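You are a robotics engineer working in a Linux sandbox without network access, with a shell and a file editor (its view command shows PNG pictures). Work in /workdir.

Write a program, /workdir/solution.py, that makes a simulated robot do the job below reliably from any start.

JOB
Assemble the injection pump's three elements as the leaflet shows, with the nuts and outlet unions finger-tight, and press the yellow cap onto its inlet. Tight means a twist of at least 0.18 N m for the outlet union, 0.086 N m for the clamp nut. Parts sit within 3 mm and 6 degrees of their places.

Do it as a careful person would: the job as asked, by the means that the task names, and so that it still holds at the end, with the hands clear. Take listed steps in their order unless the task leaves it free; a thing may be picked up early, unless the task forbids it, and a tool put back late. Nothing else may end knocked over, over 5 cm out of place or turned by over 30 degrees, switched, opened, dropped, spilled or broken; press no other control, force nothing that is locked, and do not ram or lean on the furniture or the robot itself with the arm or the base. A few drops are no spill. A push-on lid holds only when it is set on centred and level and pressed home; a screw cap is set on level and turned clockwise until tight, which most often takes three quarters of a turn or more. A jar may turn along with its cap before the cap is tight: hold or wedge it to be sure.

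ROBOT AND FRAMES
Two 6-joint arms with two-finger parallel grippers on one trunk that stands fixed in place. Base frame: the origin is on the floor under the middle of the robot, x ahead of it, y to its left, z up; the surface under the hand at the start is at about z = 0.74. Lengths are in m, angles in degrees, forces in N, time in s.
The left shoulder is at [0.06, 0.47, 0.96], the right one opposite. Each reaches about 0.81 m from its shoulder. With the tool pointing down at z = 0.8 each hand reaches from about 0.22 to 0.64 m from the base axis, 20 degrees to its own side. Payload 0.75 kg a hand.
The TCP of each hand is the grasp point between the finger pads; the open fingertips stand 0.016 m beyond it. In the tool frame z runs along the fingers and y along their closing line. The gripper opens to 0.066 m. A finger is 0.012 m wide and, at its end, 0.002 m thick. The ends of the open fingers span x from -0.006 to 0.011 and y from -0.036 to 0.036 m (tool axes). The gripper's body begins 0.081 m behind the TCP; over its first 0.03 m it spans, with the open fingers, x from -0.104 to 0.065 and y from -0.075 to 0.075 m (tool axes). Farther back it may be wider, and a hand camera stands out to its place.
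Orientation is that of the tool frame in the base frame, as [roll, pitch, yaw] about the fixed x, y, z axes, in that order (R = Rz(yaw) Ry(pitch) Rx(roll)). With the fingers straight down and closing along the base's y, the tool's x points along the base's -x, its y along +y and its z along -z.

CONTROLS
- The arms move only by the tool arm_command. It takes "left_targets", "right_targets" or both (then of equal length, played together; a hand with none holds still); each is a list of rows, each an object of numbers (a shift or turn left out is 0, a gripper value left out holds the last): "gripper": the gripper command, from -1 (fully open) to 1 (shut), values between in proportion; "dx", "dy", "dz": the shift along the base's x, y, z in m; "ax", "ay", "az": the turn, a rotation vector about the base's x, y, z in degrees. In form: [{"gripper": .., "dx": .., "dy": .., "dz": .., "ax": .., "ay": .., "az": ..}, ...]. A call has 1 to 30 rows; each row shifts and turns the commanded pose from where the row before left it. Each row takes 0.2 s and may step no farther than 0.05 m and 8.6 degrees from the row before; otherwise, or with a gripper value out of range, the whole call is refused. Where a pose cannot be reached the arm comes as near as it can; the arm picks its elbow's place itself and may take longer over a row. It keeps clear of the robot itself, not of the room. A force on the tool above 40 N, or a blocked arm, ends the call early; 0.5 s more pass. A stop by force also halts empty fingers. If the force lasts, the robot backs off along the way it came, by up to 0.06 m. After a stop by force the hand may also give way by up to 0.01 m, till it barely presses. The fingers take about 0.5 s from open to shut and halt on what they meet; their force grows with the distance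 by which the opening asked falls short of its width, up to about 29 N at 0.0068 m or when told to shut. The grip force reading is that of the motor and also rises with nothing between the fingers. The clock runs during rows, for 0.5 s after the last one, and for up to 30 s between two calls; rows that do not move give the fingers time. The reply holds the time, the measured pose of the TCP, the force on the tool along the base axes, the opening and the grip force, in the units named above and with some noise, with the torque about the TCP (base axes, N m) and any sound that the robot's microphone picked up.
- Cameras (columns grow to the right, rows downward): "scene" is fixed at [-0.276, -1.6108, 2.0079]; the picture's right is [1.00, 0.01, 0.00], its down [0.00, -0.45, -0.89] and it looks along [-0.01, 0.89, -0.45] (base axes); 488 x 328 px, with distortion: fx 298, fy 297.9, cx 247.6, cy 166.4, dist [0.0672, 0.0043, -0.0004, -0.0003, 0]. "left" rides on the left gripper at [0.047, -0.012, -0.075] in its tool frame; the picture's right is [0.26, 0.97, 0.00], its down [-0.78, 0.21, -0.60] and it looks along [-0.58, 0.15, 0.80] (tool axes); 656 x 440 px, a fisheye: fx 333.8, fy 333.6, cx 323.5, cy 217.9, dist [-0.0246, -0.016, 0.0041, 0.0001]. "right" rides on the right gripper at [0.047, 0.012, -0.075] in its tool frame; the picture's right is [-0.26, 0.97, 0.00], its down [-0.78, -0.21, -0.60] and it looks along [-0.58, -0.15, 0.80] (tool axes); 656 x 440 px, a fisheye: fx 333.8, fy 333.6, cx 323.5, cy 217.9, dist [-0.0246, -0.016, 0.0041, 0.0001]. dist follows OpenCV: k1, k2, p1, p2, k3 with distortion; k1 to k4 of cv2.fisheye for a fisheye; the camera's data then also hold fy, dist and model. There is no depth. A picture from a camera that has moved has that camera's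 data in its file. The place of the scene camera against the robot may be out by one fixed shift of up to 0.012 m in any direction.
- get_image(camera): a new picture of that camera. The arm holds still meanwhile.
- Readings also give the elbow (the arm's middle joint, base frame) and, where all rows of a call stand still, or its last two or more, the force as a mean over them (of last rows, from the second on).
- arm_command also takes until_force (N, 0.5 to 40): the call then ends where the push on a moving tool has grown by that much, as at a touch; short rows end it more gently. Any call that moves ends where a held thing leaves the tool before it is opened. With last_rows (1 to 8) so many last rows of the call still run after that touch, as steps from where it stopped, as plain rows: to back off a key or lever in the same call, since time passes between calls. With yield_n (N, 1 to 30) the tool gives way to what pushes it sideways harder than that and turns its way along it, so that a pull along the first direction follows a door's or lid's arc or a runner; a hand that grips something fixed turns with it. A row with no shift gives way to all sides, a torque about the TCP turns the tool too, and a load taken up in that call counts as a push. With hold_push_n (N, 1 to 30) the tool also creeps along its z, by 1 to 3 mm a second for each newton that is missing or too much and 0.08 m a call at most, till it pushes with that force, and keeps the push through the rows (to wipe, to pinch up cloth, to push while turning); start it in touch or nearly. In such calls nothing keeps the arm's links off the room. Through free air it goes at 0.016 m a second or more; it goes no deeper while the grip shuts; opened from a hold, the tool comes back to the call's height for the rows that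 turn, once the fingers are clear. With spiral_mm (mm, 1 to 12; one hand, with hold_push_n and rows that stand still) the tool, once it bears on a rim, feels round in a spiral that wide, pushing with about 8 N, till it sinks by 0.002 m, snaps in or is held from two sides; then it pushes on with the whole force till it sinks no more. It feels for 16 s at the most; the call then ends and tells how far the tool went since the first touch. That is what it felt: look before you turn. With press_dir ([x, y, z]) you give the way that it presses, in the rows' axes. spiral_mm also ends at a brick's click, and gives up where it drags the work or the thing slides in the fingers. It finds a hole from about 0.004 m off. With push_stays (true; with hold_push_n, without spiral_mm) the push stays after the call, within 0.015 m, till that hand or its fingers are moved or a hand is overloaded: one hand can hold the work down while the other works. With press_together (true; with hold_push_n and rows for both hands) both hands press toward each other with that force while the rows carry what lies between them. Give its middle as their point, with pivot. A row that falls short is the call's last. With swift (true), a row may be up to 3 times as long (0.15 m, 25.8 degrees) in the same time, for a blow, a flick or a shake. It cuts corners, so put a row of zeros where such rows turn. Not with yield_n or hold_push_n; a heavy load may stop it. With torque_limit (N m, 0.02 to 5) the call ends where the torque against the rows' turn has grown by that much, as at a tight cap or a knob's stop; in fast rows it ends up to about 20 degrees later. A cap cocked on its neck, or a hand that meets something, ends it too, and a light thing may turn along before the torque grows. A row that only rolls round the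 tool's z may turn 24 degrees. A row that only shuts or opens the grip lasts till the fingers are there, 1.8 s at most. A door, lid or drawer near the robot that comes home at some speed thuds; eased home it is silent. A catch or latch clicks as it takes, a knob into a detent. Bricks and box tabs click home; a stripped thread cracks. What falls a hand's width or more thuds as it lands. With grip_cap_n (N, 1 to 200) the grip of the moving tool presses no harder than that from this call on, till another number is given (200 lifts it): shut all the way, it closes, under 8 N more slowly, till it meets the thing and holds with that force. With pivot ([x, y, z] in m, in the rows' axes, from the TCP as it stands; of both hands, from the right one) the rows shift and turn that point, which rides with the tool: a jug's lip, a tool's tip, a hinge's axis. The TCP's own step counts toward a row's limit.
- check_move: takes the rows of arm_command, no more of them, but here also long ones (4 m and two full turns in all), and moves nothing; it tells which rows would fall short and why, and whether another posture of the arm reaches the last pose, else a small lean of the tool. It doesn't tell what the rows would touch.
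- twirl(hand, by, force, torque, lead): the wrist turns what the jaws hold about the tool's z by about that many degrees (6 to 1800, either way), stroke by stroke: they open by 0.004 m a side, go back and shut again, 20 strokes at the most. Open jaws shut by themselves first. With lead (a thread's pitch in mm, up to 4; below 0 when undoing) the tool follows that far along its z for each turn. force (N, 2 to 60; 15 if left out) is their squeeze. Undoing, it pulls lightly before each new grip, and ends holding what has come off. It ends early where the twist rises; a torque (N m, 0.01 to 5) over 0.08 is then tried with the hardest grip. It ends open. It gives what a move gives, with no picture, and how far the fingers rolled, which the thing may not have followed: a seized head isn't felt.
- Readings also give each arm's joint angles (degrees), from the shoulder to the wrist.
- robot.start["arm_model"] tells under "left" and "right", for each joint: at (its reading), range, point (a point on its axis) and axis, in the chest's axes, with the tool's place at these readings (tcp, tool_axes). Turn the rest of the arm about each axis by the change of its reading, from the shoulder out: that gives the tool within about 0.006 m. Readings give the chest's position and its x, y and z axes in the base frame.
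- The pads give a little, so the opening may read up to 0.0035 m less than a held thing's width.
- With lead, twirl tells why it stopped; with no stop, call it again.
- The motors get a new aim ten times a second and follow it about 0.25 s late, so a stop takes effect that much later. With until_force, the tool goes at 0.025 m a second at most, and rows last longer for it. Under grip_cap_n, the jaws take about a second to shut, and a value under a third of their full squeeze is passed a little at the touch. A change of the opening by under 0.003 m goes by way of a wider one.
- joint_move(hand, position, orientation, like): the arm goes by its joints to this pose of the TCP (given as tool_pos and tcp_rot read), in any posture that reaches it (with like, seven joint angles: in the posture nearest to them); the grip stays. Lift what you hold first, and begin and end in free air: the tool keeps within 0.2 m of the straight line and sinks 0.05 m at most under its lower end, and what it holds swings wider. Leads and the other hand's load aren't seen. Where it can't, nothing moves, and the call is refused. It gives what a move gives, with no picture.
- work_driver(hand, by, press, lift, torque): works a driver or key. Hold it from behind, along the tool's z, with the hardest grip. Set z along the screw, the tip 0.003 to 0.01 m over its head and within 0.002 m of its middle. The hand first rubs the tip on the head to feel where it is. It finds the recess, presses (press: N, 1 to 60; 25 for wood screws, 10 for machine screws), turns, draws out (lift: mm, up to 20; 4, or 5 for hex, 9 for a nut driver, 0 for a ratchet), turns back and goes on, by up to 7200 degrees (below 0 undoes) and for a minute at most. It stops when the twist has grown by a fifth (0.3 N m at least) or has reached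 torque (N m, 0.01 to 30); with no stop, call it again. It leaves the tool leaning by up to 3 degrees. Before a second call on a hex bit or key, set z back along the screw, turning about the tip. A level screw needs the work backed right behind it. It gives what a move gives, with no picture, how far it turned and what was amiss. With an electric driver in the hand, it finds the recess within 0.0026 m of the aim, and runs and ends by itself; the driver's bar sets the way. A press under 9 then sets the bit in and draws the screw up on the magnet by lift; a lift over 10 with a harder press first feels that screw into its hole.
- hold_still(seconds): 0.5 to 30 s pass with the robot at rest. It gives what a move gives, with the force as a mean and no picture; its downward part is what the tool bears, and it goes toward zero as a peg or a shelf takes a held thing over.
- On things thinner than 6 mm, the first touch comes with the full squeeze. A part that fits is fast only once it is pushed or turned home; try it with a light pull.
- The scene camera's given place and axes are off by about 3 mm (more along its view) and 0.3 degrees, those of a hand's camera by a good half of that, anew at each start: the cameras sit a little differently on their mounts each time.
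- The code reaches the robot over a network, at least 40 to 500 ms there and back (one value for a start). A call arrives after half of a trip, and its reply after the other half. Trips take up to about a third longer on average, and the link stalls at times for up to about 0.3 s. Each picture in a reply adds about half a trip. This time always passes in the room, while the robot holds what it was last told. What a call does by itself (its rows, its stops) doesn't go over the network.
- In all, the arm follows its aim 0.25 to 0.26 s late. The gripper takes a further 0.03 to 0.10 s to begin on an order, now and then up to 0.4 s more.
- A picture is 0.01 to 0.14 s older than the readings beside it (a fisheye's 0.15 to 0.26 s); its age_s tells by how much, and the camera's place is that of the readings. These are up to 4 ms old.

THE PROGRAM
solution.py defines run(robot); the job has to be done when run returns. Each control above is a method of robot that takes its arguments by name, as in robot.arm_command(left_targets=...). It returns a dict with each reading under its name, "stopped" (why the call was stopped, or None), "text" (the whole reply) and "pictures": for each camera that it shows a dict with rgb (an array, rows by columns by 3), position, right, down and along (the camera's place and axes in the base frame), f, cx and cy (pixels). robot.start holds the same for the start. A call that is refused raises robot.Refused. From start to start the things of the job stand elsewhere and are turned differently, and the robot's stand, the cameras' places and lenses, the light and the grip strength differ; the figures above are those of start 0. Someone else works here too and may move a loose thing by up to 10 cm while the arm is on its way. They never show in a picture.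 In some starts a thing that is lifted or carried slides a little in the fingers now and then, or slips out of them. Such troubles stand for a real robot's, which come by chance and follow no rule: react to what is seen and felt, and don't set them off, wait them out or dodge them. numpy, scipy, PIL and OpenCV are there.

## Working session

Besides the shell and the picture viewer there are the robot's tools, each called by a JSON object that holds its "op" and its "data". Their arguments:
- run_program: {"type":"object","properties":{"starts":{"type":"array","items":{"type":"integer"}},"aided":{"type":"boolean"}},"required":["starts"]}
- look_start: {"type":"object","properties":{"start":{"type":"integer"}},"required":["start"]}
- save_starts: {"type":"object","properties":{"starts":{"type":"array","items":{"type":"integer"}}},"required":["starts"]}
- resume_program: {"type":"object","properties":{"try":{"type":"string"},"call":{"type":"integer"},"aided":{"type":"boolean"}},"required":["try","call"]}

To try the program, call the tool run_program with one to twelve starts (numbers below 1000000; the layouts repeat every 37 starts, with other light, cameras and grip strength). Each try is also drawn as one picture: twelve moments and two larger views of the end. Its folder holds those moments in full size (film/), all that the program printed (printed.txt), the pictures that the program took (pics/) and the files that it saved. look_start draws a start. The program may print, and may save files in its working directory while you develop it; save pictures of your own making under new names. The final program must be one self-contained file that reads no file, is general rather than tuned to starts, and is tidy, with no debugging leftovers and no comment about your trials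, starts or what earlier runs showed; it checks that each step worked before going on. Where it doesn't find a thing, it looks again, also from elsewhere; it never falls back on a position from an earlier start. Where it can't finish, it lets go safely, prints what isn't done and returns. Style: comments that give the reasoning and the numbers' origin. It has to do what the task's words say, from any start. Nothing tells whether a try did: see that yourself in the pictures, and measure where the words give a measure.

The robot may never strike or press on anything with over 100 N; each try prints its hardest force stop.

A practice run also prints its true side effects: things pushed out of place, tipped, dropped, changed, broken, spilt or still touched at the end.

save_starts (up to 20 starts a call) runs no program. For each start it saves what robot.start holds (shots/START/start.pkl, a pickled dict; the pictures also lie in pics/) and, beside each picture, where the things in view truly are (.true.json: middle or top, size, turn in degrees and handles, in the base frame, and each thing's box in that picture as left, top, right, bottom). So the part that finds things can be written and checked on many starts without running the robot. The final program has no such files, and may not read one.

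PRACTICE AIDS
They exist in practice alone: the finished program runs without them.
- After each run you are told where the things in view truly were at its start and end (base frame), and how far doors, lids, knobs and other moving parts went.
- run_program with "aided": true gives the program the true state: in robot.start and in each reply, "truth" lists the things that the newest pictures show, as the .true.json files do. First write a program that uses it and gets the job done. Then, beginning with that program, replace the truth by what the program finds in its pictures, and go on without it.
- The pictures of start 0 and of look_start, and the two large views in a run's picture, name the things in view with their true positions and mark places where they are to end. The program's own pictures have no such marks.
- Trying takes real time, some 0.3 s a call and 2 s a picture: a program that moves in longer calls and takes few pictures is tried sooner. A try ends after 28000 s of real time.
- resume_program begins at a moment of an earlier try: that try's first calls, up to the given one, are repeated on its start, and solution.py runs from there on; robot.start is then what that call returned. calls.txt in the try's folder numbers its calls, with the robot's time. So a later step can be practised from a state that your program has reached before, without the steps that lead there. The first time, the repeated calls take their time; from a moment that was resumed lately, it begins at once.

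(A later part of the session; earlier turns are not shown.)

```bash
cd /workdir; cat src/40_calib.py src/42_search.py; cat dev/vs.py dev/dbg.py
```

```text
# ---------------------------------------------------------------- finding the pump, and calibrating on it

def spot_pump(view, expected=None):
    """The pump in a picture from a camera that is only roughly calibrated, or None.

    On a map of the level of its top face, the bores are three dark discs in a bright row."""
    cell, level = 2 * MM, TABLE + PUMP_HEIGHT
    offsets = np.arange(-150, 151) * cell
    grid = np.stack(np.broadcast_arrays(view.camera[0, 3] + offsets[:, None], view.camera[1, 3] + offsets, level), -1)
    pixels = view.project(grid)
    grey, shown = view.sample(view.smooth, pixels).mean(-1), view.shows(pixels).astype(np.float32)
    radius = np.hypot(*np.mgrid[-10:11, -10:11]) * cell

    def mean(low, high):
        kernel = np.float32((radius >= low) & (radius < high))
        return cv2.filter2D(grey * shown, -1, kernel) / (cv2.filter2D(shown, -1, kernel) + 0.05 * kernel.sum())

    darkness = (mean(15 * MM, 20 * MM) - mean(0, 10 * MM)) * shown
    guesses = []
    for yaw, scale in itertools.product(np.arange(0, 180, 4) * DEG, (0.92, 1.0, 1.08)):
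        step = rot_z(yaw)[:2, 1] * ELEMENTS[2] * MM * scale / cell
        row = np.minimum.reduce([cv2.warpAffine(darkness, np.c_[np.eye(2), k * step[::-1]], darkness.shape)
                                 for k in (-1, 0, 1)])
        spot = np.unravel_index(row.argmax(), row.shape)
        # A row that looks longer than it is lies nearer to the camera.
        guesses.append((row[spot], view.camera[:3, 3] + (grid[spot] - view.camera[:3, 3]) / scale, yaw))
    starts = [pose(place, rot_z(yaw + half)) for _, place, yaw in sorted(guesses, key=lambda guess: -guess[0])[:3]
              for half in (0, np.pi)]
    if expected is not None:
        # Closer than the bores are to each other, so that the row cannot be taken one bore off.
        starts = [start for start in starts if np.linalg.norm(gap(start, expected) / np.repeat([0.04, 0.4], 3)) < 1]
        starts.append(expected)
    fits = [Fit([view], PUMP, start, firm(10 * MM, 4 * DEG), reaches=(12, 8, 5, 3, 2, 2)) for start in starts]
    # The top face is symmetric; the name plate and the inlet add evidence for the right way round.
    best = max(fits, key=lambda fit: (fit.match - 0.35) * fit.count)
    return best if best.sure(0.55, 250) else None


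class Calibration:
    """Both arms' errors and the pump's pose, solved together from all sightings of the pump."""

    # Standard errors of an arm: the task gives 2 to 6 degrees at the tool, most of it in the wrist.
    ARM = np.r_[[0.7 * DEG] * 3, [2.5 * DEG] * 3, [1.5 * MM] * 3, [0.7 * MM] * 3, [0.1 * DEG] * 3]
    # The pump stands level on the table, anywhere and turned any way.
    STAND = np.array([1, 1, 3 * MM, 0.05 * DEG, 0.05 * DEG, 1])

    def __init__(self, arms):
        self.arms, self.sightings, self.pump = list(arms), [], None

    def add(self, arm, view, fit):
        seen = inverse(view.camera) @ fit.pose
        if self.pump is None:
            self.pump = pose([*fit.pose[:2, 3], TABLE + PUMP_HEIGHT], rot_z(yaw_of(fit.pose)))
        # The camera's pose is off by some 0.2 mm and 0.04 degrees that the errors do not explain.
        lever = np.eye(6)
        lever[:3, 3:] = np.cross(np.eye(3), fit.pose[:3, 3] - view.camera[:3, 3]).T
        spread = 2 * np.linalg.inv(fit.information + np.eye(6)) + lever @ np.linalg.inv(firm(0.2 * MM, 0.04 * DEG)) @ lever.T
        self.sightings.append([arm, view.q, seen, np.linalg.cholesky(np.linalg.inv(spread)).T, None])

    def solve(self, afresh=False):
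        """Gauss-Newton steps that give less weight to sightings far from the rest."""
        spreads = np.r_[self.ARM, self.ARM, self.STAND]
        for _ in range(5):
            level = pose([*self.pump[:2, 3], TABLE + PUMP_HEIGHT], rot_z(yaw_of(self.pump)))
            rows = [np.diag(1 / spreads)]
            misses = [np.r_[self.arms[0].errors, self.arms[1].errors, gap(self.pump, level)] / spreads]
            for sighting in self.sightings:
                arm, q, seen, whiten, slope = sighting
                here = arm.tool_at(q, arm.errors) @ arm.mount @ seen
                if afresh or slope is None:
                    slope = sighting[4] = np.array([gap(arm.tool_at(q, arm.errors + d) @ arm.mount @ seen, here)
                                                    for d in np.eye(15) * 1e-5]).T / 1e-5
                miss = whiten @ gap(here, self.pump)
                weight = (1 + miss @ miss / 12) ** -0.5
                row = np.zeros((6, 36))
                row[:, 15 * self.arms.index(arm):][:, :15], row[:, 30:] = slope, -np.eye(6)
                rows.append(weight * whiten @ row)
                misses.append(weight * miss)
            step = -np.linalg.lstsq(np.vstack(rows), np.concatenate(misses), rcond=None)[0]
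            for arm, part in zip(self.arms, (step[:15], step[15:30])):
                arm.errors = arm.errors + part
            self.pump = nudge(self.pump, step[30:])


# ---------------------------------------------------------------- finding the parts

WAYS = 8        # edge directions told apart


def edge_maps(view):
    """Per edge direction, how clearly (in per cent) such an edge runs through or next to each pixel."""
    dx, dy = (cv2.Sobel(view.smooth, -1, *order, scale=1 / 8) for order in ((1, 0), (0, 1)))
    xx, xy, yy = (dx * dx).mean(2), (dx * dy).mean(2), (dy * dy).mean(2)
    maps = []
    for angle in np.arange(WAYS) * np.pi / WAYS:
        across = xx * np.sin(angle) ** 2 - xy * np.sin(2 * angle) + yy * np.cos(angle) ** 2
        maps.append(cv2.GaussianBlur(np.float32((across / (xx + yy + 3.0 ** 2)) ** 3), (0, 0), 0.7))
    # Clutter answers in all directions at once, which must not count.
    return np.int8(np.rint(100 * (np.array(maps) - np.mean(maps, 0))))


def edge_evidence(view, maps, pixels, runs):
    """Summed answer of the edge maps at these edge points, and how many of them are in sight."""
    column, row = np.moveaxis(np.clip(np.rint(pixels).astype(int), 0, np.array(maps.shape[:0:-1]) - 1), -1, 0)
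    way = np.rint(np.arctan2(runs[..., 1], runs[..., 0]) * WAYS / np.pi).astype(int) % WAYS
    shown = view.clear[row, column]
    return np.array([(maps[way, row, column] * shown).sum(-1) / 100, shown.sum(-1)]) / pixels.shape[-2]


def round_evidence(view, maps, shape, places):
    """Evidence for a round shape standing at each place; its outline only depends on the view's slope."""
    middle = np.mean([max(prism.high for prism in shape), min(prism.low for prism in shape)]) * UP
    back = view.camera[:3, 3] - places - middle
    toward = back * [1, 1, 0] / (np.linalg.norm(back[:, :2], axis=1)[:, None] + 1e-9)
    anchors = view.project(places + middle)
    scale = np.stack([view.project(places + middle + MM * axis) - anchors
                      for axis in (toward, np.cross(UP, toward), UP)], 1) / MM
    slopes = np.rint(np.arcsin(back[:, 2] / np.linalg.norm(back, axis=1)) / (8 * DEG)) * 8 * DEG
    evidence = np.zeros((2, len(places)))
    for slope in np.unique(slopes):
        chosen = slopes == slope
        points, tangents = visible_edges(shape, middle + 0.25 * np.array([np.cos(slope), 0, np.sin(slope)]), 3 * MM)
        evidence[:, chosen] = edge_evidence(view, maps, anchors[chosen, None] + (points - middle) @ scale[chosen],
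                                            tangents @ scale[chosen])
    return evidence


class Part:
    def __init__(self, kind, placed):
        self.kind, self.pose = kind, placed


STANDING = firm([3 * MM, 3 * MM, 1 * MM], 0.2 * DEG, 6 * DEG)      # what is known of a part just spotted


class Scan:
    """A search of the table in a set of views."""

    CELL = 2.5 * MM

    def __init__(self, views, pump, low=(0.28, -0.58), high=(0.76, 0.58)):
        self.views, self.maps = views, {view: edge_maps(view) for view in views}
        self.busy = {view: cv2.blur(np.uint8(maps.max(0)), (17, 17)) for view, maps in self.maps.items()}
        axes = [np.arange(a, b, self.CELL) for a, b in zip(low, high)]
        self.grid = np.stack(np.meshgrid(*axes, [TABLE], indexing='ij'), -1)[:, :, 0]
        self.others = [(PUMP_BODY, pump)]
        self.free = np.ones(self.grid.shape[:2], bool)
        self.exclude(PUMP_BODY, pump)

    def exclude(self, prisms, placed):
        flat = apply(inverse(placed), self.grid) * [1, 1, 0]
        for prism in prisms:
            self.free &= prism.distance(flat + prism.low * UP) > 5 * MM

    def evidence(self, kind, places):
        """How much each place looks like the foot of a standing part, over all views that show it."""
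        total = np.zeros((2, len(places)))
        middles = places + 0.6 * kind.height * UP
        for view in self.views:
            eye = view.camera[:3, 3]
            distance = np.linalg.norm(middles - eye, axis=1)
            near = np.flatnonzero(distance < 0.4)
            pixels = view.project(middles[near])
            seen, busy = view.shows(pixels), view.sample(self.busy[view], pixels) > 6
            plain, chosen = near[seen & ~busy], near[seen & busy]       # plain table needs no closer look
            for prisms, placed in self.others:
                chosen = chosen[~hidden_by(prisms, placed, middles[chosen], eye)]
            weight = (0.25 / distance) ** 2
            total[1, plain] += weight[plain]
            total[:, chosen] += weight[chosen] * round_evidence(view, self.maps[view], kind.sign, places[chosen])
        return total[0] / (total[1] + 0.5)

    def best_turn(self, views, kind, place):
        """The pose at this place whose turn suits the edges in the views best."""
        def evidence(placed):
            total = np.zeros(2)
            for view in views:
                _, pixels, normals = edge_rows(view, kind.shape + kind.holder, placed)
                if len(pixels):
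                    total += edge_evidence(view, self.maps[view], pixels, normals[:, ::-1] * [1, -1]) * len(pixels)
            return total[0] / (total[1] + 20)

        turns = np.arange(0, max(kind.period, DEG), max(2.5 * MM / kind.radius, 2 * DEG))
        return max((pose(place, rot_z(yaw)) for yaw in turns), key=evidence)

    def find(self, kind, count):
        """Up to count parts of a kind, the most convincing first."""
        score = np.zeros(self.free.shape)
        score[self.free] = self.evidence(kind, self.grid[self.free] + kind.rest * UP)
        peaks = np.argwhere((score == cv2.dilate(score, np.ones((7, 7)))) & (score > 0.07))
        rated = []
        for peak in map(tuple, peaks[np.argsort(-score[tuple(peaks.T)])][:count + 5]):
            place = self.grid[peak] + kind.rest * UP
            middle = place + 0.6 * kind.height * UP
            views = sorted((view for view in self.views if view.shows(view.project(middle[None]))[0]),
                           key=lambda view: np.linalg.norm(view.camera[:3, 3] - middle))[:3]
            if views and colour_suits(views, kind, pose(place)):
                fit = Fit(views, kind.shape + kind.holder, self.best_turn(views[:2], kind, place), STANDING,
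                          self.others, reaches=(4, 3, 2))
                if fit.sure(0.42, 15):
                    rated.append((fit.match + score[peak], fit.pose, peak))
        found = []
        for _, placed, peak in sorted(rated, key=lambda entry: -entry[0]):
            if self.free[peak] and len(found) < count:
                found.append(Part(kind, placed))
                self.exclude(kind.shape + kind.holder, placed)
        return found


def tint(views, kind, placed):
    """Warmth (red against blue) and brightness of a part, as logarithms relative to the table."""
    ring = along_ring((0, 0), 0.33 * kind.width, 0, 1)[0]
    points = apply(placed, np.vstack([ring + share * kind.height * UP for share in (0.6, 0.85)]))
    colours = [np.zeros((0, 3))]
    for view in views:
        pixels = view.project(points)
        colours.append(np.log((view.sample(view.smooth, pixels)[view.shows(pixels)] + 8) / (view.table_colour() + 8)))
    red, green, blue = np.vstack(colours).T
    return (np.percentile(red - blue, 100 if kind is CAP else 50), np.median(green)) if len(red) else (np.nan, np.nan)


def colour_suits(views, kind, placed):
    values = tint(views, kind, placed)
    return bool(((kind.look[:, 0] < values) & (values < kind.look[:, 1])).all())


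# usage: vs.py run [n ...] : pictures of a run, upright, cropped round the fingers
import sys; sys.path[:0]=['/workdir','/workdir/dev']
from harness import *
from dbg import *
run=sys.argv[1]; a=sys.argv[2:]; crop=(180,60,520,360); k=1.5; cols=3
if 'full' in a: a.remove('full'); crop=None; k=1; cols=2
if 'big' in a: a.remove('big'); k=2.3; cols=2
ns=[int(x) for x in a] or viewlist(run); ims=[]
for n in ns:
    v=loadview(run,n); c=crop and (crop if v.hand=='left' else (656-crop[2],crop[1],656-crop[0],crop[3]))
    o=overlay(v,[],k,c,mask=False,gain=1.3); cv2.putText(o,str(n),(5,18),0,0.6,(0,255,255),2); ims.append(o)
show(ims,cols); print(ns)
import sys; sys.path[:0]=['/workdir','/workdir/dev']
from lib import *
from mont import mont
import pickle,glob
np.set_printoptions(precision=2,suppress=True,linewidth=170)
U6=np.repeat([1000,1/DEG],3)
def given(p):
    R=np.array([p['right'],p['down'],p['along']]).T; U,_,V=np.linalg.svd(R); return pose(p['position'],U@V)
def mkview(h,p,st,cam,shift=np.zeros(3),margin=4):
    v=View(p,cam); M=inverse(forward(h,read_joints(st,h)))@given(p); M[:3,3]+=shift
    for hull in finger_hulls(st[h+'_grip_width']): v.cover(apply(inverse(M),hull),margin)
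    return v
def overlay(v,bodies,k=2,crop=None,rot=True,gain=1,others=(),mask=True,pad=25):
    im=np.float32(v.rgb[:,:,::-1]); im=(255*(im/255)**(1/gain)).astype(np.uint8)
    pts=[edge_rows(v,pr,T,others)[1] for pr,T in bodies]
    if crop=='auto':
        a=np.vstack(pts) if sum(map(len,pts)) else np.array([[300,200.]]); lo=np.maximum(a.min(0)-pad,0).astype(int); hi=np.minimum(a.max(0)+pad,[656,440]).astype(int); crop=(*lo,*hi)
    x0,y0,x1,y1=crop or (0,0,656,440)
    o=cv2.resize(im[y0:y1,x0:x1],None,fx=k,fy=k,interpolation=cv2.INTER_CUBIC)
    if mask:
        m=cv2.resize(v.clear[y0:y1,x0:x1],o.shape[1::-1],interpolation=cv2.INTER_NEAREST); o[cv2.morphologyEx(m,cv2.MORPH_GRADIENT,np.ones((2,2)))>0]=(255,255,0)
    for c,p in zip([(0,0,255),(0,255,0),(255,0,255),(0,255,255)]*9,pts):
        for u in p: cv2.circle(o,tuple(np.round(((u-[x0,y0]+0.5)*k-0.5)*16).astype(int)),12,c,-1,cv2.LINE_AA,4)
    return cv2.rotate(o,cv2.ROTATE_180) if rot else o
def show(ims,cols=2): mont(ims,'/workdir/pics/m1.png',cols)
def planeview(v,T,axes,ra,rb,at,ppm=4,gain=1,step=10):
    """resample on plane of body frame T: axes=(i,j) horizontal, vertical axis idx; ra, rb ranges in mm (start,end); at: third coordinate"""
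    a=np.linspace(ra[0],ra[1],int(abs(ra[1]-ra[0])*ppm),endpoint=False); b=np.linspace(rb[0],rb[1],int(abs(rb[1]-rb[0])*ppm),endpoint=False)
    X=np.full((len(b),len(a),3),at*MM); X[...,axes[0]]=a[None]*MM; X[...,axes[1]]=b[:,None]*MM
    u=v.project(apply(T,X)).astype(np.float32); o=cv2.remap(v.rgb[:,:,::-1].copy(),u[...,0],u[...,1],cv2.INTER_CUBIC)
    o=(255*(np.clip(o,0,255)/255.)**(1/gain)).astype(np.uint8)
    ta=[t for t in range(-1000,1000,step) if min(ra)<t<max(ra)]; tb=[t for t in range(-1000,1000,step) if min(rb)<t<max(rb)]
    for y in tb:
        cv2.putText(o,str(y),(0,int(abs(y-rb[0])*ppm)+4),0,0.35,(0,0,255))
        for x in ta: cv2.circle(o,(int(abs(x-ra[0])*ppm),int(abs(y-rb[0])*ppm)),1 if step*ppm>25 else 0,(0,0,255) if x and y else (0,255,0),-1)
    for x in ta[::1 if step*ppm>30 else 2]: cv2.putText(o,str(x),(int(abs(x-ra[0])*ppm)-8,10),0,0.35,(0,0,255))
    return o
SH0={0:{'left':np.array([3.1,-.5,-2.9])*MM,'right':np.array([3,2.4,-.7])*MM},1:{'left':np.array([-.6,2.6,-.2])*MM,'right':np.array([-1.9,1.9,2.3])*MM}}
def sfm(n):
    P,M,*_=pickle.load(open(f'/workdir/dev/sfm{n}.pkl','rb')); T,X=pickle.load(open(f'/workdir/dev/pose{n}.pkl','rb'))
    return P,[mkview(p[0],p[1],p[2],pose(*t),SH0[n][p[0]],3) if p[0] in HANDS and p[2] is not None else None for p,t in zip(P,T)],X
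```

```bash
cd /workdir; for i in 1 2 3 4 5 6 7 8 9 10 11 12; do echo "=== $i"; grep -E "TROUBLE|FAILED [a-z]|!!|REFUSED" runs/038_start$i/notes.txt | cut -c1-230 | grep -v "snap" | head -30; done
```

```text
=== 1
281 !! arm_command None stopped in row 15 (right hand): the held thing left the tool; the commanded pose is now the measured one []
281 TROUBLE lib.Trouble: stopped in row 15 (right hand): the held thing left the tool; the commanded pose is now the measured one ['mount', 'attempt', 'screw', 'run_down', 'stroke', 'play', 'order']
493 !! arm_command None stopped in row 9 (right hand): the force on the tool passed its limit at 40 N (the readings are from after the stop); the commanded pose is now the measured one []
493 TROUBLE lib.Trouble: stopped in row 9 (right hand): the force on the tool passed its limit at 40 N (the readings are from after the stop); the commanded pose is now the measured one ['mount', 'attempt', 'screw', 'run_down', 's
575 TROUBLE lib.Trouble: the clamp nut is no longer where it was ['mount', 'attempt', 'bring', 'fetch', 'inspect']
650 TROUBLE lib.Trouble: no clamp nut was found ['mount', 'attempt', 'bring']
726 TROUBLE lib.Trouble: no clamp nut was found ['mount', 'attempt', 'bring']
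802 TROUBLE lib.Trouble: no clamp nut was found ['mount', 'attempt', 'bring']
878 TROUBLE lib.Trouble: no clamp nut was found ['mount', 'attempt', 'bring']
954 TROUBLE lib.Trouble: no clamp nut was found ['mount', 'attempt', 'bring']
1030 TROUBLE lib.Trouble: no clamp nut was found ['mount', 'attempt', 'bring']
1106 TROUBLE lib.Trouble: no clamp nut was found ['mount', 'attempt', 'bring']
1189 TROUBLE lib.Trouble: a pose is out of reach ['mount', 'attempt', 'insert', 'travel', 'path_for']
1203 TROUBLE lib.Trouble: the delivery valve is no longer where it was ['mount', 'attempt', 'bring', 'fetch', 'inspect']
1222 TROUBLE lib.Trouble: the delivery valve is no longer where it was ['mount', 'attempt', 'bring', 'fetch', 'inspect']
1241 TROUBLE lib.Trouble: the delivery valve is no longer where it was ['mount', 'attempt', 'bring', 'fetch', 'inspect']
1260 TROUBLE lib.Trouble: the delivery valve is no longer where it was ['mount', 'attempt', 'bring', 'fetch', 'inspect']
1565 !! arm_command None stopped in row 4 (left hand): the force on the tool passed its limit at 40 N (the readings are from after the stop); the commanded pose is now the measured one []
1565 TROUBLE lib.Trouble: stopped in row 4 (left hand): the force on the tool passed its limit at 40 N (the readings are from after the stop); the commanded pose is now the measured one ['mount', 'attempt', 'screw', 'run_down', 'f
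1566 !! joint_move None stopped (left hand): the held thing left the tool; the commanded pose is now the measured one []
1566 TROUBLE lib.Trouble: stopped (left hand): the held thing left the tool; the commanded pose is now the measured one ['mount', 'clear_hands', 'jaws', 'rest', 'jump', 'order']
1669 TROUBLE lib.Trouble: the outlet union is no longer where it was ['mount', 'attempt', 'bring', 'fetch', 'inspect']
1748 TROUBLE lib.Trouble: no outlet union was found ['mount', 'attempt', 'bring']
1828 TROUBLE lib.Trouble: no outlet union was found ['mount', 'attempt', 'bring']
=== 2
818 TROUBLE lib.Trouble: the outlet union does not come tight ['mount', 'attempt', 'screw']
969 TROUBLE lib.Trouble: the outlet union does not go in ['mount', 'attempt', 'insert']
1108 TROUBLE lib.Trouble: the outlet union does not go in ['mount', 'attempt', 'insert']
1243 TROUBLE lib.Trouble: the outlet union does not go in ['mount', 'attempt', 'insert']
1380 TROUBLE lib.Trouble: the outlet union does not go in ['mount', 'attempt', 'insert']
1481 !! arm_command None stopped in row 4 (right hand): the force on the tool passed its limit at 40 N (the readings are from after the stop); the commanded pose is now the measured one []
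1481 TROUBLE lib.Trouble: stopped in row 4 (right hand): the force on the tool passed its limit at 40 N (the readings are from after the stop); the commanded pose is now the measured one ['mount', 'attempt', 'screw', 'run_down', '
1608 TROUBLE lib.Trouble: the outlet union does not go in ['mount', 'attempt', 'insert']
1612 !! arm_command None None ['right hand out of reach, approached as far as the arm can']
1615 !! arm_command None None ['right hand out of reach, approached as far as the arm can']
1744 TROUBLE lib.Trouble: the outlet union does not go in ['mount', 'attempt', 'insert']
1751 !! arm_command None None ['right hand out of reach, approached as far as the arm can']
1882 TROUBLE lib.Trouble: the outlet union does not go in ['mount', 'attempt', 'insert']
2019 TROUBLE lib.Trouble: the outlet union does not go in ['mount', 'attempt', 'insert']
2026 !! arm_command None None ['right hand out of reach, approached as far as the arm can']
=== 3
181 TROUBLE lib.Trouble: the plate was not seen above the pump ['mount', 'attempt', 'insert', 'gauge']
185 !! arm_command None stopped in row 5 (right hand): the held thing left the tool; the commanded pose is now the measured one []
185 TROUBLE lib.Trouble: stopped in row 5 (right hand): the held thing left the tool; the commanded pose is now the measured one ['mount', 'clear_hands', 'glide', 'follow', 'play', 'order']
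269 TROUBLE lib.Trouble: no clamp plate was found ['mount', 'attempt', 'bring']
349 TROUBLE lib.Trouble: no clamp plate was found ['mount', 'attempt', 'bring']
429 TROUBLE lib.Trouble: no clamp plate was found ['mount', 'attempt', 'bring']
514 TROUBLE lib.Trouble: a pose is out of reach ['mount', 'attempt', 'insert', 'travel', 'path_for']
528 TROUBLE lib.Trouble: the delivery valve is no longer where it was ['mount', 'attempt', 'bring', 'fetch', 'inspect']
734 TROUBLE lib.Trouble: no delivery valve was found ['mount', 'attempt', 'bring']
814 TROUBLE lib.Trouble: no delivery valve was found ['mount', 'attempt', 'bring']
931 TROUBLE lib.Trouble: no delivery valve can be gripped ['mount', 'attempt', 'bring']
933 TROUBLE lib.Trouble: no delivery valve can be gripped ['mount', 'attempt', 'bring']
935 TROUBLE lib.Trouble: no delivery valve can be gripped ['mount', 'attempt', 'bring']
1067 !! arm_command None stopped in row 4 (left hand): the force on the tool passed its limit at 40 N (the readings are from after the stop); the commanded pose is now the measured one []
1067 TROUBLE lib.Trouble: stopped in row 4 (left hand): the force on the tool passed its limit at 40 N (the readings are from after the stop); the commanded pose is now the measured one ['mount', 'attempt', 'screw', 'run_down', 'f
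1215 TROUBLE lib.Trouble: the outlet union does not go in ['mount', 'attempt', 'insert']
1355 TROUBLE lib.Trouble: the outlet union does not go in ['mount', 'attempt', 'insert']
1494 TROUBLE lib.Trouble: the outlet union does not go in ['mount', 'attempt', 'insert']
1629 TROUBLE lib.Trouble: the outlet union does not go in ['mount', 'attempt', 'insert']
1736 TROUBLE lib.Trouble: a pose is out of reach ['mount', 'attempt', 'insert', 'travel', 'path_for']
1827 TROUBLE lib.Trouble: the dust cap is no longer where it was ['mount', 'attempt', 'bring', 'fetch', 'inspect']
1910 TROUBLE lib.Trouble: the dust cap is no longer where it was ['mount', 'attempt', 'bring', 'fetch', 'inspect']
1993 TROUBLE lib.Trouble: the dust cap is no longer where it was ['mount', 'attempt', 'bring', 'fetch', 'inspect']
2075 TROUBLE lib.Trouble: the outlet union is no longer where it was ['mount', 'attempt', 'bring', 'fetch', 'inspect']
=== 4
280 !! arm_command None stopped in row 15 (right hand): the held thing left the tool; the commanded pose is now the measured one []
280 TROUBLE lib.Trouble: stopped in row 15 (right hand): the held thing left the tool; the commanded pose is now the measured one ['mount', 'attempt', 'screw', 'run_down', 'stroke', 'play', 'order']
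669 TROUBLE lib.Trouble: the clamp nut does not come tight ['mount', 'attempt', 'screw']
747 TROUBLE lib.Trouble: no clamp nut was found ['mount', 'attempt', 'bring']
825 TROUBLE lib.Trouble: no clamp nut was found ['mount', 'attempt', 'bring']
903 TROUBLE lib.Trouble: no clamp nut was found ['mount', 'attempt', 'bring']
981 TROUBLE lib.Trouble: no clamp nut was found ['mount', 'attempt', 'bring']
1059 TROUBLE lib.Trouble: no clamp nut was found ['mount', 'attempt', 'bring']
1137 TROUBLE lib.Trouble: no clamp nut was found ['mount', 'attempt', 'bring']
1215 TROUBLE lib.Trouble: no clamp nut was found ['mount', 'attempt', 'bring']
1293 TROUBLE lib.Trouble: no clamp nut was found ['mount', 'attempt', 'bring']
1384 TROUBLE lib.Trouble: a pose is out of reach ['mount', 'attempt', 'insert', 'travel', 'path_for']
1398 TROUBLE lib.Trouble: the delivery valve is no longer where it was ['mount', 'attempt', 'bring', 'fetch', 'inspect']
1609 TROUBLE lib.Trouble: no delivery valve was found ['mount', 'attempt', 'bring']
1689 TROUBLE lib.Trouble: no delivery valve was found ['mount', 'attempt', 'bring']
1769 TROUBLE lib.Trouble: no delivery valve was found ['mount', 'attempt', 'bring']
1849 TROUBLE lib.Trouble: no delivery valve was found ['mount', 'attempt', 'bring']
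1929 TROUBLE lib.Trouble: no delivery valve was found ['mount', 'attempt', 'bring']
2101 TROUBLE lib.Trouble: the outlet union does not come tight ['mount', 'attempt', 'screw']
2245 TROUBLE lib.Trouble: the outlet union does not go in ['mount', 'attempt', 'insert']
2249 !! arm_command None None ['left hand out of reach, approached as far as the arm can']
2387 TROUBLE lib.Trouble: the outlet union does not go in ['mount', 'attempt', 'insert']
2522 TROUBLE lib.Trouble: the outlet union does not go in ['mount', 'attempt', 'insert']
2658 TROUBLE lib.Trouble: the outlet union does not go in ['mount', 'attempt', 'insert']
2664 !! arm_command None None ['left hand out of reach, approached as far as the arm can']
2668 !! arm_command None None ['left hand out of reach, approached as far as the arm can']
=== 5
105 !! arm_command None stopped in row 14 (left hand): the held thing left the tool; the commanded pose is now the measured one []
105 TROUBLE lib.Trouble: stopped in row 14 (left hand): the held thing left the tool; the commanded pose is now the measured one ['mount', 'attempt', 'bring', 'fetch', 'glide', 'follow', 'play', 'order']
232 !! arm_command None stopped in row 11 (right hand): the held thing left the tool; the commanded pose is now the measured one []
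232 TROUBLE lib.Trouble: stopped in row 11 (right hand): the held thing left the tool; the commanded pose is now the measured one ['mount', 'attempt', 'screw', 'run_down', 'stroke', 'play', 'order']
356 TROUBLE lib.Trouble: the clamp nut does not go in ['mount', 'attempt', 'insert']
427 TROUBLE lib.Trouble: the clamp nut does not go in ['mount', 'attempt', 'insert']
489 TROUBLE lib.Trouble: the clamp nut does not go in ['mount', 'attempt', 'insert']
543 TROUBLE lib.Trouble: the clamp nut does not go in ['mount', 'attempt', 'insert']
648 !! arm_command None stopped in row 15 (left hand): the held thing left the tool; the commanded pose is now the measured one []
648 TROUBLE lib.Trouble: stopped in row 15 (left hand): the held thing left the tool; the commanded pose is now the measured one ['mount', 'attempt', 'screw', 'run_down', 'stroke', 'play', 'order']
729 TROUBLE lib.Trouble: the clamp nut is no longer where it was ['mount', 'attempt', 'bring', 'fetch', 'inspect']
807 TROUBLE lib.Trouble: no clamp nut was found ['mount', 'attempt', 'bring']
889 TROUBLE lib.Trouble: the clamp nut is no longer where it was ['mount', 'attempt', 'bring', 'fetch', 'inspect']
964 TROUBLE lib.Trouble: no clamp nut was found ['mount', 'attempt', 'bring']
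1270 !! arm_command None stopped in row 4 (left hand): the force on the tool passed its limit at 40 N (the readings are from after the stop); the commanded pose is now the measured one []
1270 TROUBLE lib.Trouble: stopped in row 4 (left hand): the force on the tool passed its limit at 40 N (the readings are from after the stop); the commanded pose is now the measured one ['mount', 'attempt', 'screw', 'run_down', 'f
1418 TROUBLE lib.Trouble: the outlet union does not go in ['mount', 'attempt', 'insert']
1509 TROUBLE lib.Trouble: the outlet union is no longer where it was ['mount', 'attempt', 'bring', 'fetch', 'inspect']
1619 !! arm_command None stopped in row 12 (left hand): the held thing left the tool; the commanded pose is now the measured one []
1619 TROUBLE lib.Trouble: stopped in row 12 (left hand): the held thing left the tool; the commanded pose is now the measured one ['mount', 'attempt', 'insert', 'travel', 'follow', 'play', 'order']
1700 TROUBLE lib.Trouble: no outlet union was found ['mount', 'attempt', 'bring']
1780 TROUBLE lib.Trouble: no outlet union was found ['mount', 'attempt', 'bring']
1860 TROUBLE lib.Trouble: no outlet union was found ['mount', 'attempt', 'bring']
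1940 TROUBLE lib.Trouble: no outlet union was found ['mount', 'attempt', 'bring']
2020 TROUBLE lib.Trouble: no outlet union was found ['mount', 'attempt', 'bring']
2100 TROUBLE lib.Trouble: no outlet union was found ['mount', 'attempt', 'bring']
=== 6
275 !! arm_command None stopped in row 15 (right hand): the held thing left the tool; the commanded pose is now the measured one []
275 TROUBLE lib.Trouble: stopped in row 15 (right hand): the held thing left the tool; the commanded pose is now the measured one ['mount', 'attempt', 'screw', 'run_down', 'stroke', 'play', 'order']
666 TROUBLE lib.Trouble: the clamp nut does not come tight ['mount', 'attempt', 'screw']
744 TROUBLE lib.Trouble: no clamp nut was found ['mount', 'attempt', 'bring']
822 TROUBLE lib.Trouble: no clamp nut was found ['mount', 'attempt', 'bring']
900 TROUBLE lib.Trouble: no clamp nut was found ['mount', 'attempt', 'bring']
978 TROUBLE lib.Trouble: no clamp nut was found ['mount', 'attempt', 'bring']
1056 TROUBLE lib.Trouble: no clamp nut was found ['mount', 'attempt', 'bring']
1134 TROUBLE lib.Trouble: no clamp nut was found ['mount', 'attempt', 'bring']
1212 TROUBLE lib.Trouble: no clamp nut was found ['mount', 'attempt', 'bring']
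1290 TROUBLE lib.Trouble: no clamp nut was found ['mount', 'attempt', 'bring']
1446 REFUSED arm_command row 2 steps farther than a row can; nothing moved
1446 TROUBLE lib.Trouble: a move was refused: row 2 steps farther than a row can; nothing moved ['order', 'g', 'call', '_answer', 'mount', 'attempt', 'insert', 'hone', 'follow', 'play', 'order']
1450 !! arm_command None None ['right hand out of reach, approached as far as the arm can']
1457 REFUSED joint_move it found no way there; nothing moved
1457 TROUBLE lib.Trouble: a move was refused: it found no way there; nothing moved ['order', 'g', 'call', '_answer', 'mount', 'clear_hands', 'set_down', 'rest', 'jump', 'order']
1458 REFUSED joint_move it found no way there; nothing moved
1458 TROUBLE lib.Trouble: a move was refused: it found no way there; nothing moved ['order', 'g', 'call', '_answer', 'mount', 'clear_hands', 'jaws', 'rest', 'jump', 'order']
1459 REFUSED joint_move it found no way there; nothing moved
1459 TROUBLE lib.Trouble: a move was refused: it found no way there; nothing moved ['order', 'g', 'call', '_answer', 'mount', 'clear_hands', 'jaws', 'rest', 'jump', 'order']
1460 REFUSED joint_move it found no way there; nothing moved
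1460 TROUBLE lib.Trouble: a move was refused: it found no way there; nothing moved ['order', 'g', 'call', '_answer', 'mount', 'clear_hands', 'jaws', 'rest', 'jump', 'order']
1461 REFUSED joint_move it found no way there; nothing moved
1461 FAILED to clear Trouble('a move was refused: it found no way there; nothing moved')
1462 REFUSED joint_move it found no way there; nothing moved
1462 TROUBLE lib.Trouble: a move was refused: it found no way there; nothing moved ['order', 'g', 'call', '_answer', 'mount', 'attempt', 'bring', 'fetch', 'travel', 'follow', 'play', 'rest', 'jump', 'order']
1463 REFUSED joint_move it found no way there; nothing moved
1463 TROUBLE lib.Trouble: a move was refused: it found no way there; nothing moved ['order', 'g', 'call', '_answer', 'mount', 'clear_hands', 'jaws', 'rest', 'jump', 'order']
1464 REFUSED joint_move it found no way there; nothing moved
1464 TROUBLE lib.Trouble: a move was refused: it found no way there; nothing moved ['order', 'g', 'call', '_answer', 'mount', 'clear_hands', 'jaws', 'rest', 'jump', 'order']
=== 7
537 TROUBLE lib.Trouble: a pose is out of reach ['mount', 'attempt', 'insert', 'travel', 'path_for']
550 TROUBLE lib.Trouble: the delivery valve is no longer where it was ['mount', 'attempt', 'bring', 'fetch', 'inspect']
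661 TROUBLE lib.Trouble: the delivery valve is no longer where it was ['mount', 'attempt', 'bring', 'fetch', 'inspect']
678 TROUBLE lib.Trouble: the delivery valve is no longer where it was ['mount', 'attempt', 'bring', 'fetch', 'inspect']
695 TROUBLE lib.Trouble: the delivery valve is no longer where it was ['mount', 'attempt', 'bring', 'fetch', 'inspect']
712 TROUBLE lib.Trouble: the delivery valve is no longer where it was ['mount', 'attempt', 'bring', 'fetch', 'inspect']
729 TROUBLE lib.Trouble: the delivery valve is no longer where it was ['mount', 'attempt', 'bring', 'fetch', 'inspect']
803 TROUBLE lib.Trouble: the outlet union is no longer where it was ['mount', 'attempt', 'bring', 'fetch', 'inspect']
975 !! arm_command None stopped in row 4 (left hand): the force on the tool passed its limit at 42 N (the readings are from after the stop); the commanded pose is now the measured one []
975 TROUBLE lib.Trouble: stopped in row 4 (left hand): the force on the tool passed its limit at 42 N (the readings are from after the stop); the commanded pose is now the measured one ['mount', 'attempt', 'screw', 'run_down', 'fo
1122 TROUBLE lib.Trouble: the outlet union does not go in ['mount', 'attempt', 'insert']
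1265 TROUBLE lib.Trouble: the outlet union does not go in ['mount', 'attempt', 'insert']
1403 TROUBLE lib.Trouble: the outlet union does not go in ['mount', 'attempt', 'insert']
=== 8
296 !! joint_move None stopped (right hand): the held thing left the tool; the commanded pose is now the measured one []
296 TROUBLE lib.Trouble: stopped (right hand): the held thing left the tool; the commanded pose is now the measured one ['mount', 'attempt', 'screw', 'let_go', 'rest', 'jump', 'order']
716 TROUBLE lib.Trouble: the clamp nut does not come tight ['mount', 'attempt', 'screw']
794 TROUBLE lib.Trouble: no clamp nut was found ['mount', 'attempt', 'bring']
872 TROUBLE lib.Trouble: no clamp nut was found ['mount', 'attempt', 'bring']
950 TROUBLE lib.Trouble: no clamp nut was found ['mount', 'attempt', 'bring']
1028 TROUBLE lib.Trouble: no clamp nut was found ['mount', 'attempt', 'bring']
1106 TROUBLE lib.Trouble: no clamp nut was found ['mount', 'attempt', 'bring']
1184 TROUBLE lib.Trouble: no clamp nut was found ['mount', 'attempt', 'bring']
1262 TROUBLE lib.Trouble: no clamp nut was found ['mount', 'attempt', 'bring']
1340 TROUBLE lib.Trouble: no clamp nut was found ['mount', 'attempt', 'bring']
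1678 !! arm_command None stopped in row 4 (left hand): the force on the tool passed its limit at 40 N (the readings are from after the stop); the commanded pose is now the measured one []
1678 TROUBLE lib.Trouble: stopped in row 4 (left hand): the force on the tool passed its limit at 40 N (the readings are from after the stop); the commanded pose is now the measured one ['mount', 'attempt', 'screw', 'run_down', 'f
1680 !! arm_command thud None []
1806 TROUBLE lib.Trouble: the outlet union does not go in ['mount', 'attempt', 'insert']
1944 TROUBLE lib.Trouble: the outlet union does not go in ['mount', 'attempt', 'insert']
2083 TROUBLE lib.Trouble: the outlet union does not go in ['mount', 'attempt', 'insert']
2221 TROUBLE lib.Trouble: the outlet union does not go in ['mount', 'attempt', 'insert']
=== 9
314 TROUBLE lib.Trouble: the clamp nut is no longer where it was ['mount', 'attempt', 'bring', 'fetch', 'inspect']
607 !! arm_command None None ['right hand out of reach, approached as far as the arm can']
610 !! arm_command None None ['right hand out of reach, approached as far as the arm can']
612 !! arm_command None None ['right hand out of reach, approached as far as the arm can']
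618 !! arm_command thud None []
624 TROUBLE lib.Trouble: the delivery spring is not in its place ['mount', 'attempt', 'confirm']
826 TROUBLE lib.Trouble: no delivery spring was found ['mount', 'attempt', 'bring']
906 TROUBLE lib.Trouble: no delivery spring was found ['mount', 'attempt', 'bring']
986 TROUBLE lib.Trouble: no delivery spring was found ['mount', 'attempt', 'bring']
1066 TROUBLE lib.Trouble: no delivery spring was found ['mount', 'attempt', 'bring']
1146 TROUBLE lib.Trouble: no delivery spring was found ['mount', 'attempt', 'bring']
1273 TROUBLE lib.Trouble: the outlet union does not come tight ['mount', 'attempt', 'screw']
1401 TROUBLE lib.Trouble: the outlet union does not go in ['mount', 'attempt', 'insert']
1539 TROUBLE lib.Trouble: the outlet union does not go in ['mount', 'attempt', 'insert']
1543 !! arm_command None None ['right hand out of reach, approached as far as the arm can']
1546 !! arm_command None None ['right hand out of reach, approached as far as the arm can']
1633 TROUBLE lib.Trouble: the outlet union is no longer where it was ['mount', 'attempt', 'bring', 'fetch', 'inspect']
1758 TROUBLE lib.Trouble: the outlet union does not go in ['mount', 'attempt', 'insert']
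1774 TROUBLE lib.Trouble: the outlet union is no longer where it was ['mount', 'attempt', 'bring', 'fetch', 'inspect']
=== 10
84 !! arm_command None stopped in row 14 (left hand): the held thing left the tool; the commanded pose is now the measured one []
84 TROUBLE lib.Trouble: stopped in row 14 (left hand): the held thing left the tool; the commanded pose is now the measured one ['mount', 'attempt', 'insert', 'travel', 'follow', 'play', 'order']
292 TROUBLE lib.Trouble: no barrel was found ['mount', 'attempt', 'bring']
372 TROUBLE lib.Trouble: no barrel was found ['mount', 'attempt', 'bring']
452 TROUBLE lib.Trouble: no barrel was found ['mount', 'attempt', 'bring']
532 TROUBLE lib.Trouble: no barrel was found ['mount', 'attempt', 'bring']
612 TROUBLE lib.Trouble: no barrel was found ['mount', 'attempt', 'bring']
746 !! arm_command None stopped in row 4 (right hand): the held thing left the tool; the commanded pose is now the measured one []
746 TROUBLE lib.Trouble: stopped in row 4 (right hand): the held thing left the tool; the commanded pose is now the measured one ['mount', 'attempt', 'screw', 'run_down', 'follow', 'play', 'order']
920 !! arm_command thud None []
928 !! arm_command None stopped in row 11 (right hand): the held thing left the tool; the commanded pose is now the measured one []
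928 TROUBLE lib.Trouble: stopped in row 11 (right hand): the held thing left the tool; the commanded pose is now the measured one ['mount', 'attempt', 'screw', 'run_down', 'stroke', 'play', 'order']
1007 TROUBLE lib.Trouble: no clamp nut was found ['mount', 'attempt', 'bring']
1085 TROUBLE lib.Trouble: no clamp nut was found ['mount', 'attempt', 'bring']
1163 TROUBLE lib.Trouble: no clamp nut was found ['mount', 'attempt', 'bring']
1241 TROUBLE lib.Trouble: no clamp nut was found ['mount', 'attempt', 'bring']
1319 TROUBLE lib.Trouble: no clamp nut was found ['mount', 'attempt', 'bring']
1397 TROUBLE lib.Trouble: no clamp nut was found ['mount', 'attempt', 'bring']
1475 TROUBLE lib.Trouble: no clamp nut was found ['mount', 'attempt', 'bring']
1553 TROUBLE lib.Trouble: no clamp nut was found ['mount', 'attempt', 'bring']
1926 TROUBLE lib.Trouble: the dust cap is not in its place ['mount', 'attempt', 'confirm']
=== 11
224 TROUBLE lib.Trouble: the plate was not seen above the pump ['mount', 'attempt', 'insert', 'gauge']
228 !! arm_command None stopped in row 17 (right hand): the held thing left the tool; the commanded pose is now the measured one []
228 TROUBLE lib.Trouble: stopped in row 17 (right hand): the held thing left the tool; the commanded pose is now the measured one ['mount', 'clear_hands', 'glide', 'follow', 'play', 'order']
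312 TROUBLE lib.Trouble: no clamp plate was found ['mount', 'attempt', 'bring']
392 TROUBLE lib.Trouble: no clamp plate was found ['mount', 'attempt', 'bring']
472 TROUBLE lib.Trouble: no clamp plate was found ['mount', 'attempt', 'bring']
682 TROUBLE lib.Trouble: a pose is out of reach ['mount', 'attempt', 'insert', 'travel', 'path_for']
695 TROUBLE lib.Trouble: the delivery spring is no longer where it was ['mount', 'attempt', 'bring', 'fetch', 'inspect']
718 TROUBLE lib.Trouble: the jaws did not close on the delivery spring as they should ['mount', 'attempt', 'bring', 'fetch']
737 TROUBLE lib.Trouble: the delivery spring is no longer where it was ['mount', 'attempt', 'bring', 'fetch', 'inspect']
756 TROUBLE lib.Trouble: the delivery spring is no longer where it was ['mount', 'attempt', 'bring', 'fetch', 'inspect']
833 !! arm_command None stopped in row 4 (left hand): the force on the tool passed its limit at 40 N (the readings are from after the stop); the commanded pose is now the measured one []
833 TROUBLE lib.Trouble: stopped in row 4 (left hand): the force on the tool passed its limit at 40 N (the readings are from after the stop); the commanded pose is now the measured one ['mount', 'attempt', 'screw', 'run_down', 'fo
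967 TROUBLE lib.Trouble: the outlet union does not go in ['mount', 'attempt', 'insert']
1102 TROUBLE lib.Trouble: the outlet union does not go in ['mount', 'attempt', 'insert']
1106 !! arm_command None None ['left hand out of reach, approached as far as the arm can']
1109 !! arm_command None None ['left hand out of reach, approached as far as the arm can']
1195 TROUBLE lib.Trouble: the outlet union is no longer where it was ['mount', 'attempt', 'bring', 'fetch', 'inspect']
1323 TROUBLE lib.Trouble: the outlet union does not go in ['mount', 'attempt', 'insert']
1414 !! arm_command None stopped in row 2 (left hand): the force on the tool passed its limit at 40 N (the readings are from after the stop); the commanded pose is now the measured one []
1414 TROUBLE lib.Trouble: stopped in row 2 (left hand): the force on the tool passed its limit at 40 N (the readings are from after the stop); the commanded pose is now the measured one ['mount', 'attempt', 'screw', 'run_down', 'f
1415 !! joint_move None stopped (left hand): the held thing left the tool; the commanded pose is now the measured one []
1415 TROUBLE lib.Trouble: stopped (left hand): the held thing left the tool; the commanded pose is now the measured one ['mount', 'clear_hands', 'jaws', 'rest', 'jump', 'order']
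1493 TROUBLE lib.Trouble: no outlet union was found ['mount', 'attempt', 'bring']
1571 TROUBLE lib.Trouble: no outlet union was found ['mount', 'attempt', 'bring']
1649 TROUBLE lib.Trouble: no outlet union was found ['mount', 'attempt', 'bring']
=== 12
271 !! arm_command None stopped in row 15 (right hand): the held thing left the tool; the commanded pose is now the measured one []
271 TROUBLE lib.Trouble: stopped in row 15 (right hand): the held thing left the tool; the commanded pose is now the measured one ['mount', 'attempt', 'screw', 'run_down', 'stroke', 'play', 'order']
646 TROUBLE lib.Trouble: the clamp nut does not come tight ['mount', 'attempt', 'screw']
724 TROUBLE lib.Trouble: no clamp nut was found ['mount', 'attempt', 'bring']
802 TROUBLE lib.Trouble: no clamp nut was found ['mount', 'attempt', 'bring']
880 TROUBLE lib.Trouble: no clamp nut was found ['mount', 'attempt', 'bring']
958 TROUBLE lib.Trouble: no clamp nut was found ['mount', 'attempt', 'bring']
1036 TROUBLE lib.Trouble: no clamp nut was found ['mount', 'attempt', 'bring']
1114 TROUBLE lib.Trouble: no clamp nut was found ['mount', 'attempt', 'bring']
1192 TROUBLE lib.Trouble: no clamp nut was found ['mount', 'attempt', 'bring']
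1270 TROUBLE lib.Trouble: no clamp nut was found ['mount', 'attempt', 'bring']
1585 !! arm_command None stopped in row 4 (left hand): the force on the tool passed its limit at 40 N (the readings are from after the stop); the commanded pose is now the measured one []
1585 TROUBLE lib.Trouble: stopped in row 4 (left hand): the force on the tool passed its limit at 40 N (the readings are from after the stop); the commanded pose is now the measured one ['mount', 'attempt', 'screw', 'run_down', 'f
1731 TROUBLE lib.Trouble: the outlet union does not go in ['mount', 'attempt', 'insert']
1737 !! arm_command None None ['left hand out of reach, approached as far as the arm can']
1868 TROUBLE lib.Trouble: the outlet union does not go in ['mount', 'attempt', 'insert']
2005 TROUBLE lib.Trouble: the outlet union does not go in ['mount', 'attempt', 'insert']
2139 TROUBLE lib.Trouble: the outlet union does not go in ['mount', 'attempt', 'insert']
2203 TROUBLE lib.Trouble: the outlet union does not go in ['mount', 'attempt', 'insert']
2407 TROUBLE lib.Trouble: the outlet union does not come tight ['mount', 'attempt', 'screw']
2490 TROUBLE lib.Trouble: the outlet union is no longer where it was ['mount', 'attempt', 'bring', 'fetch', 'inspect']
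2620 TROUBLE lib.Trouble: the outlet union does not go in ['mount', 'attempt', 'insert']
2760 TROUBLE lib.Trouble: the outlet union does not go in ['mount', 'attempt', 'insert']
```

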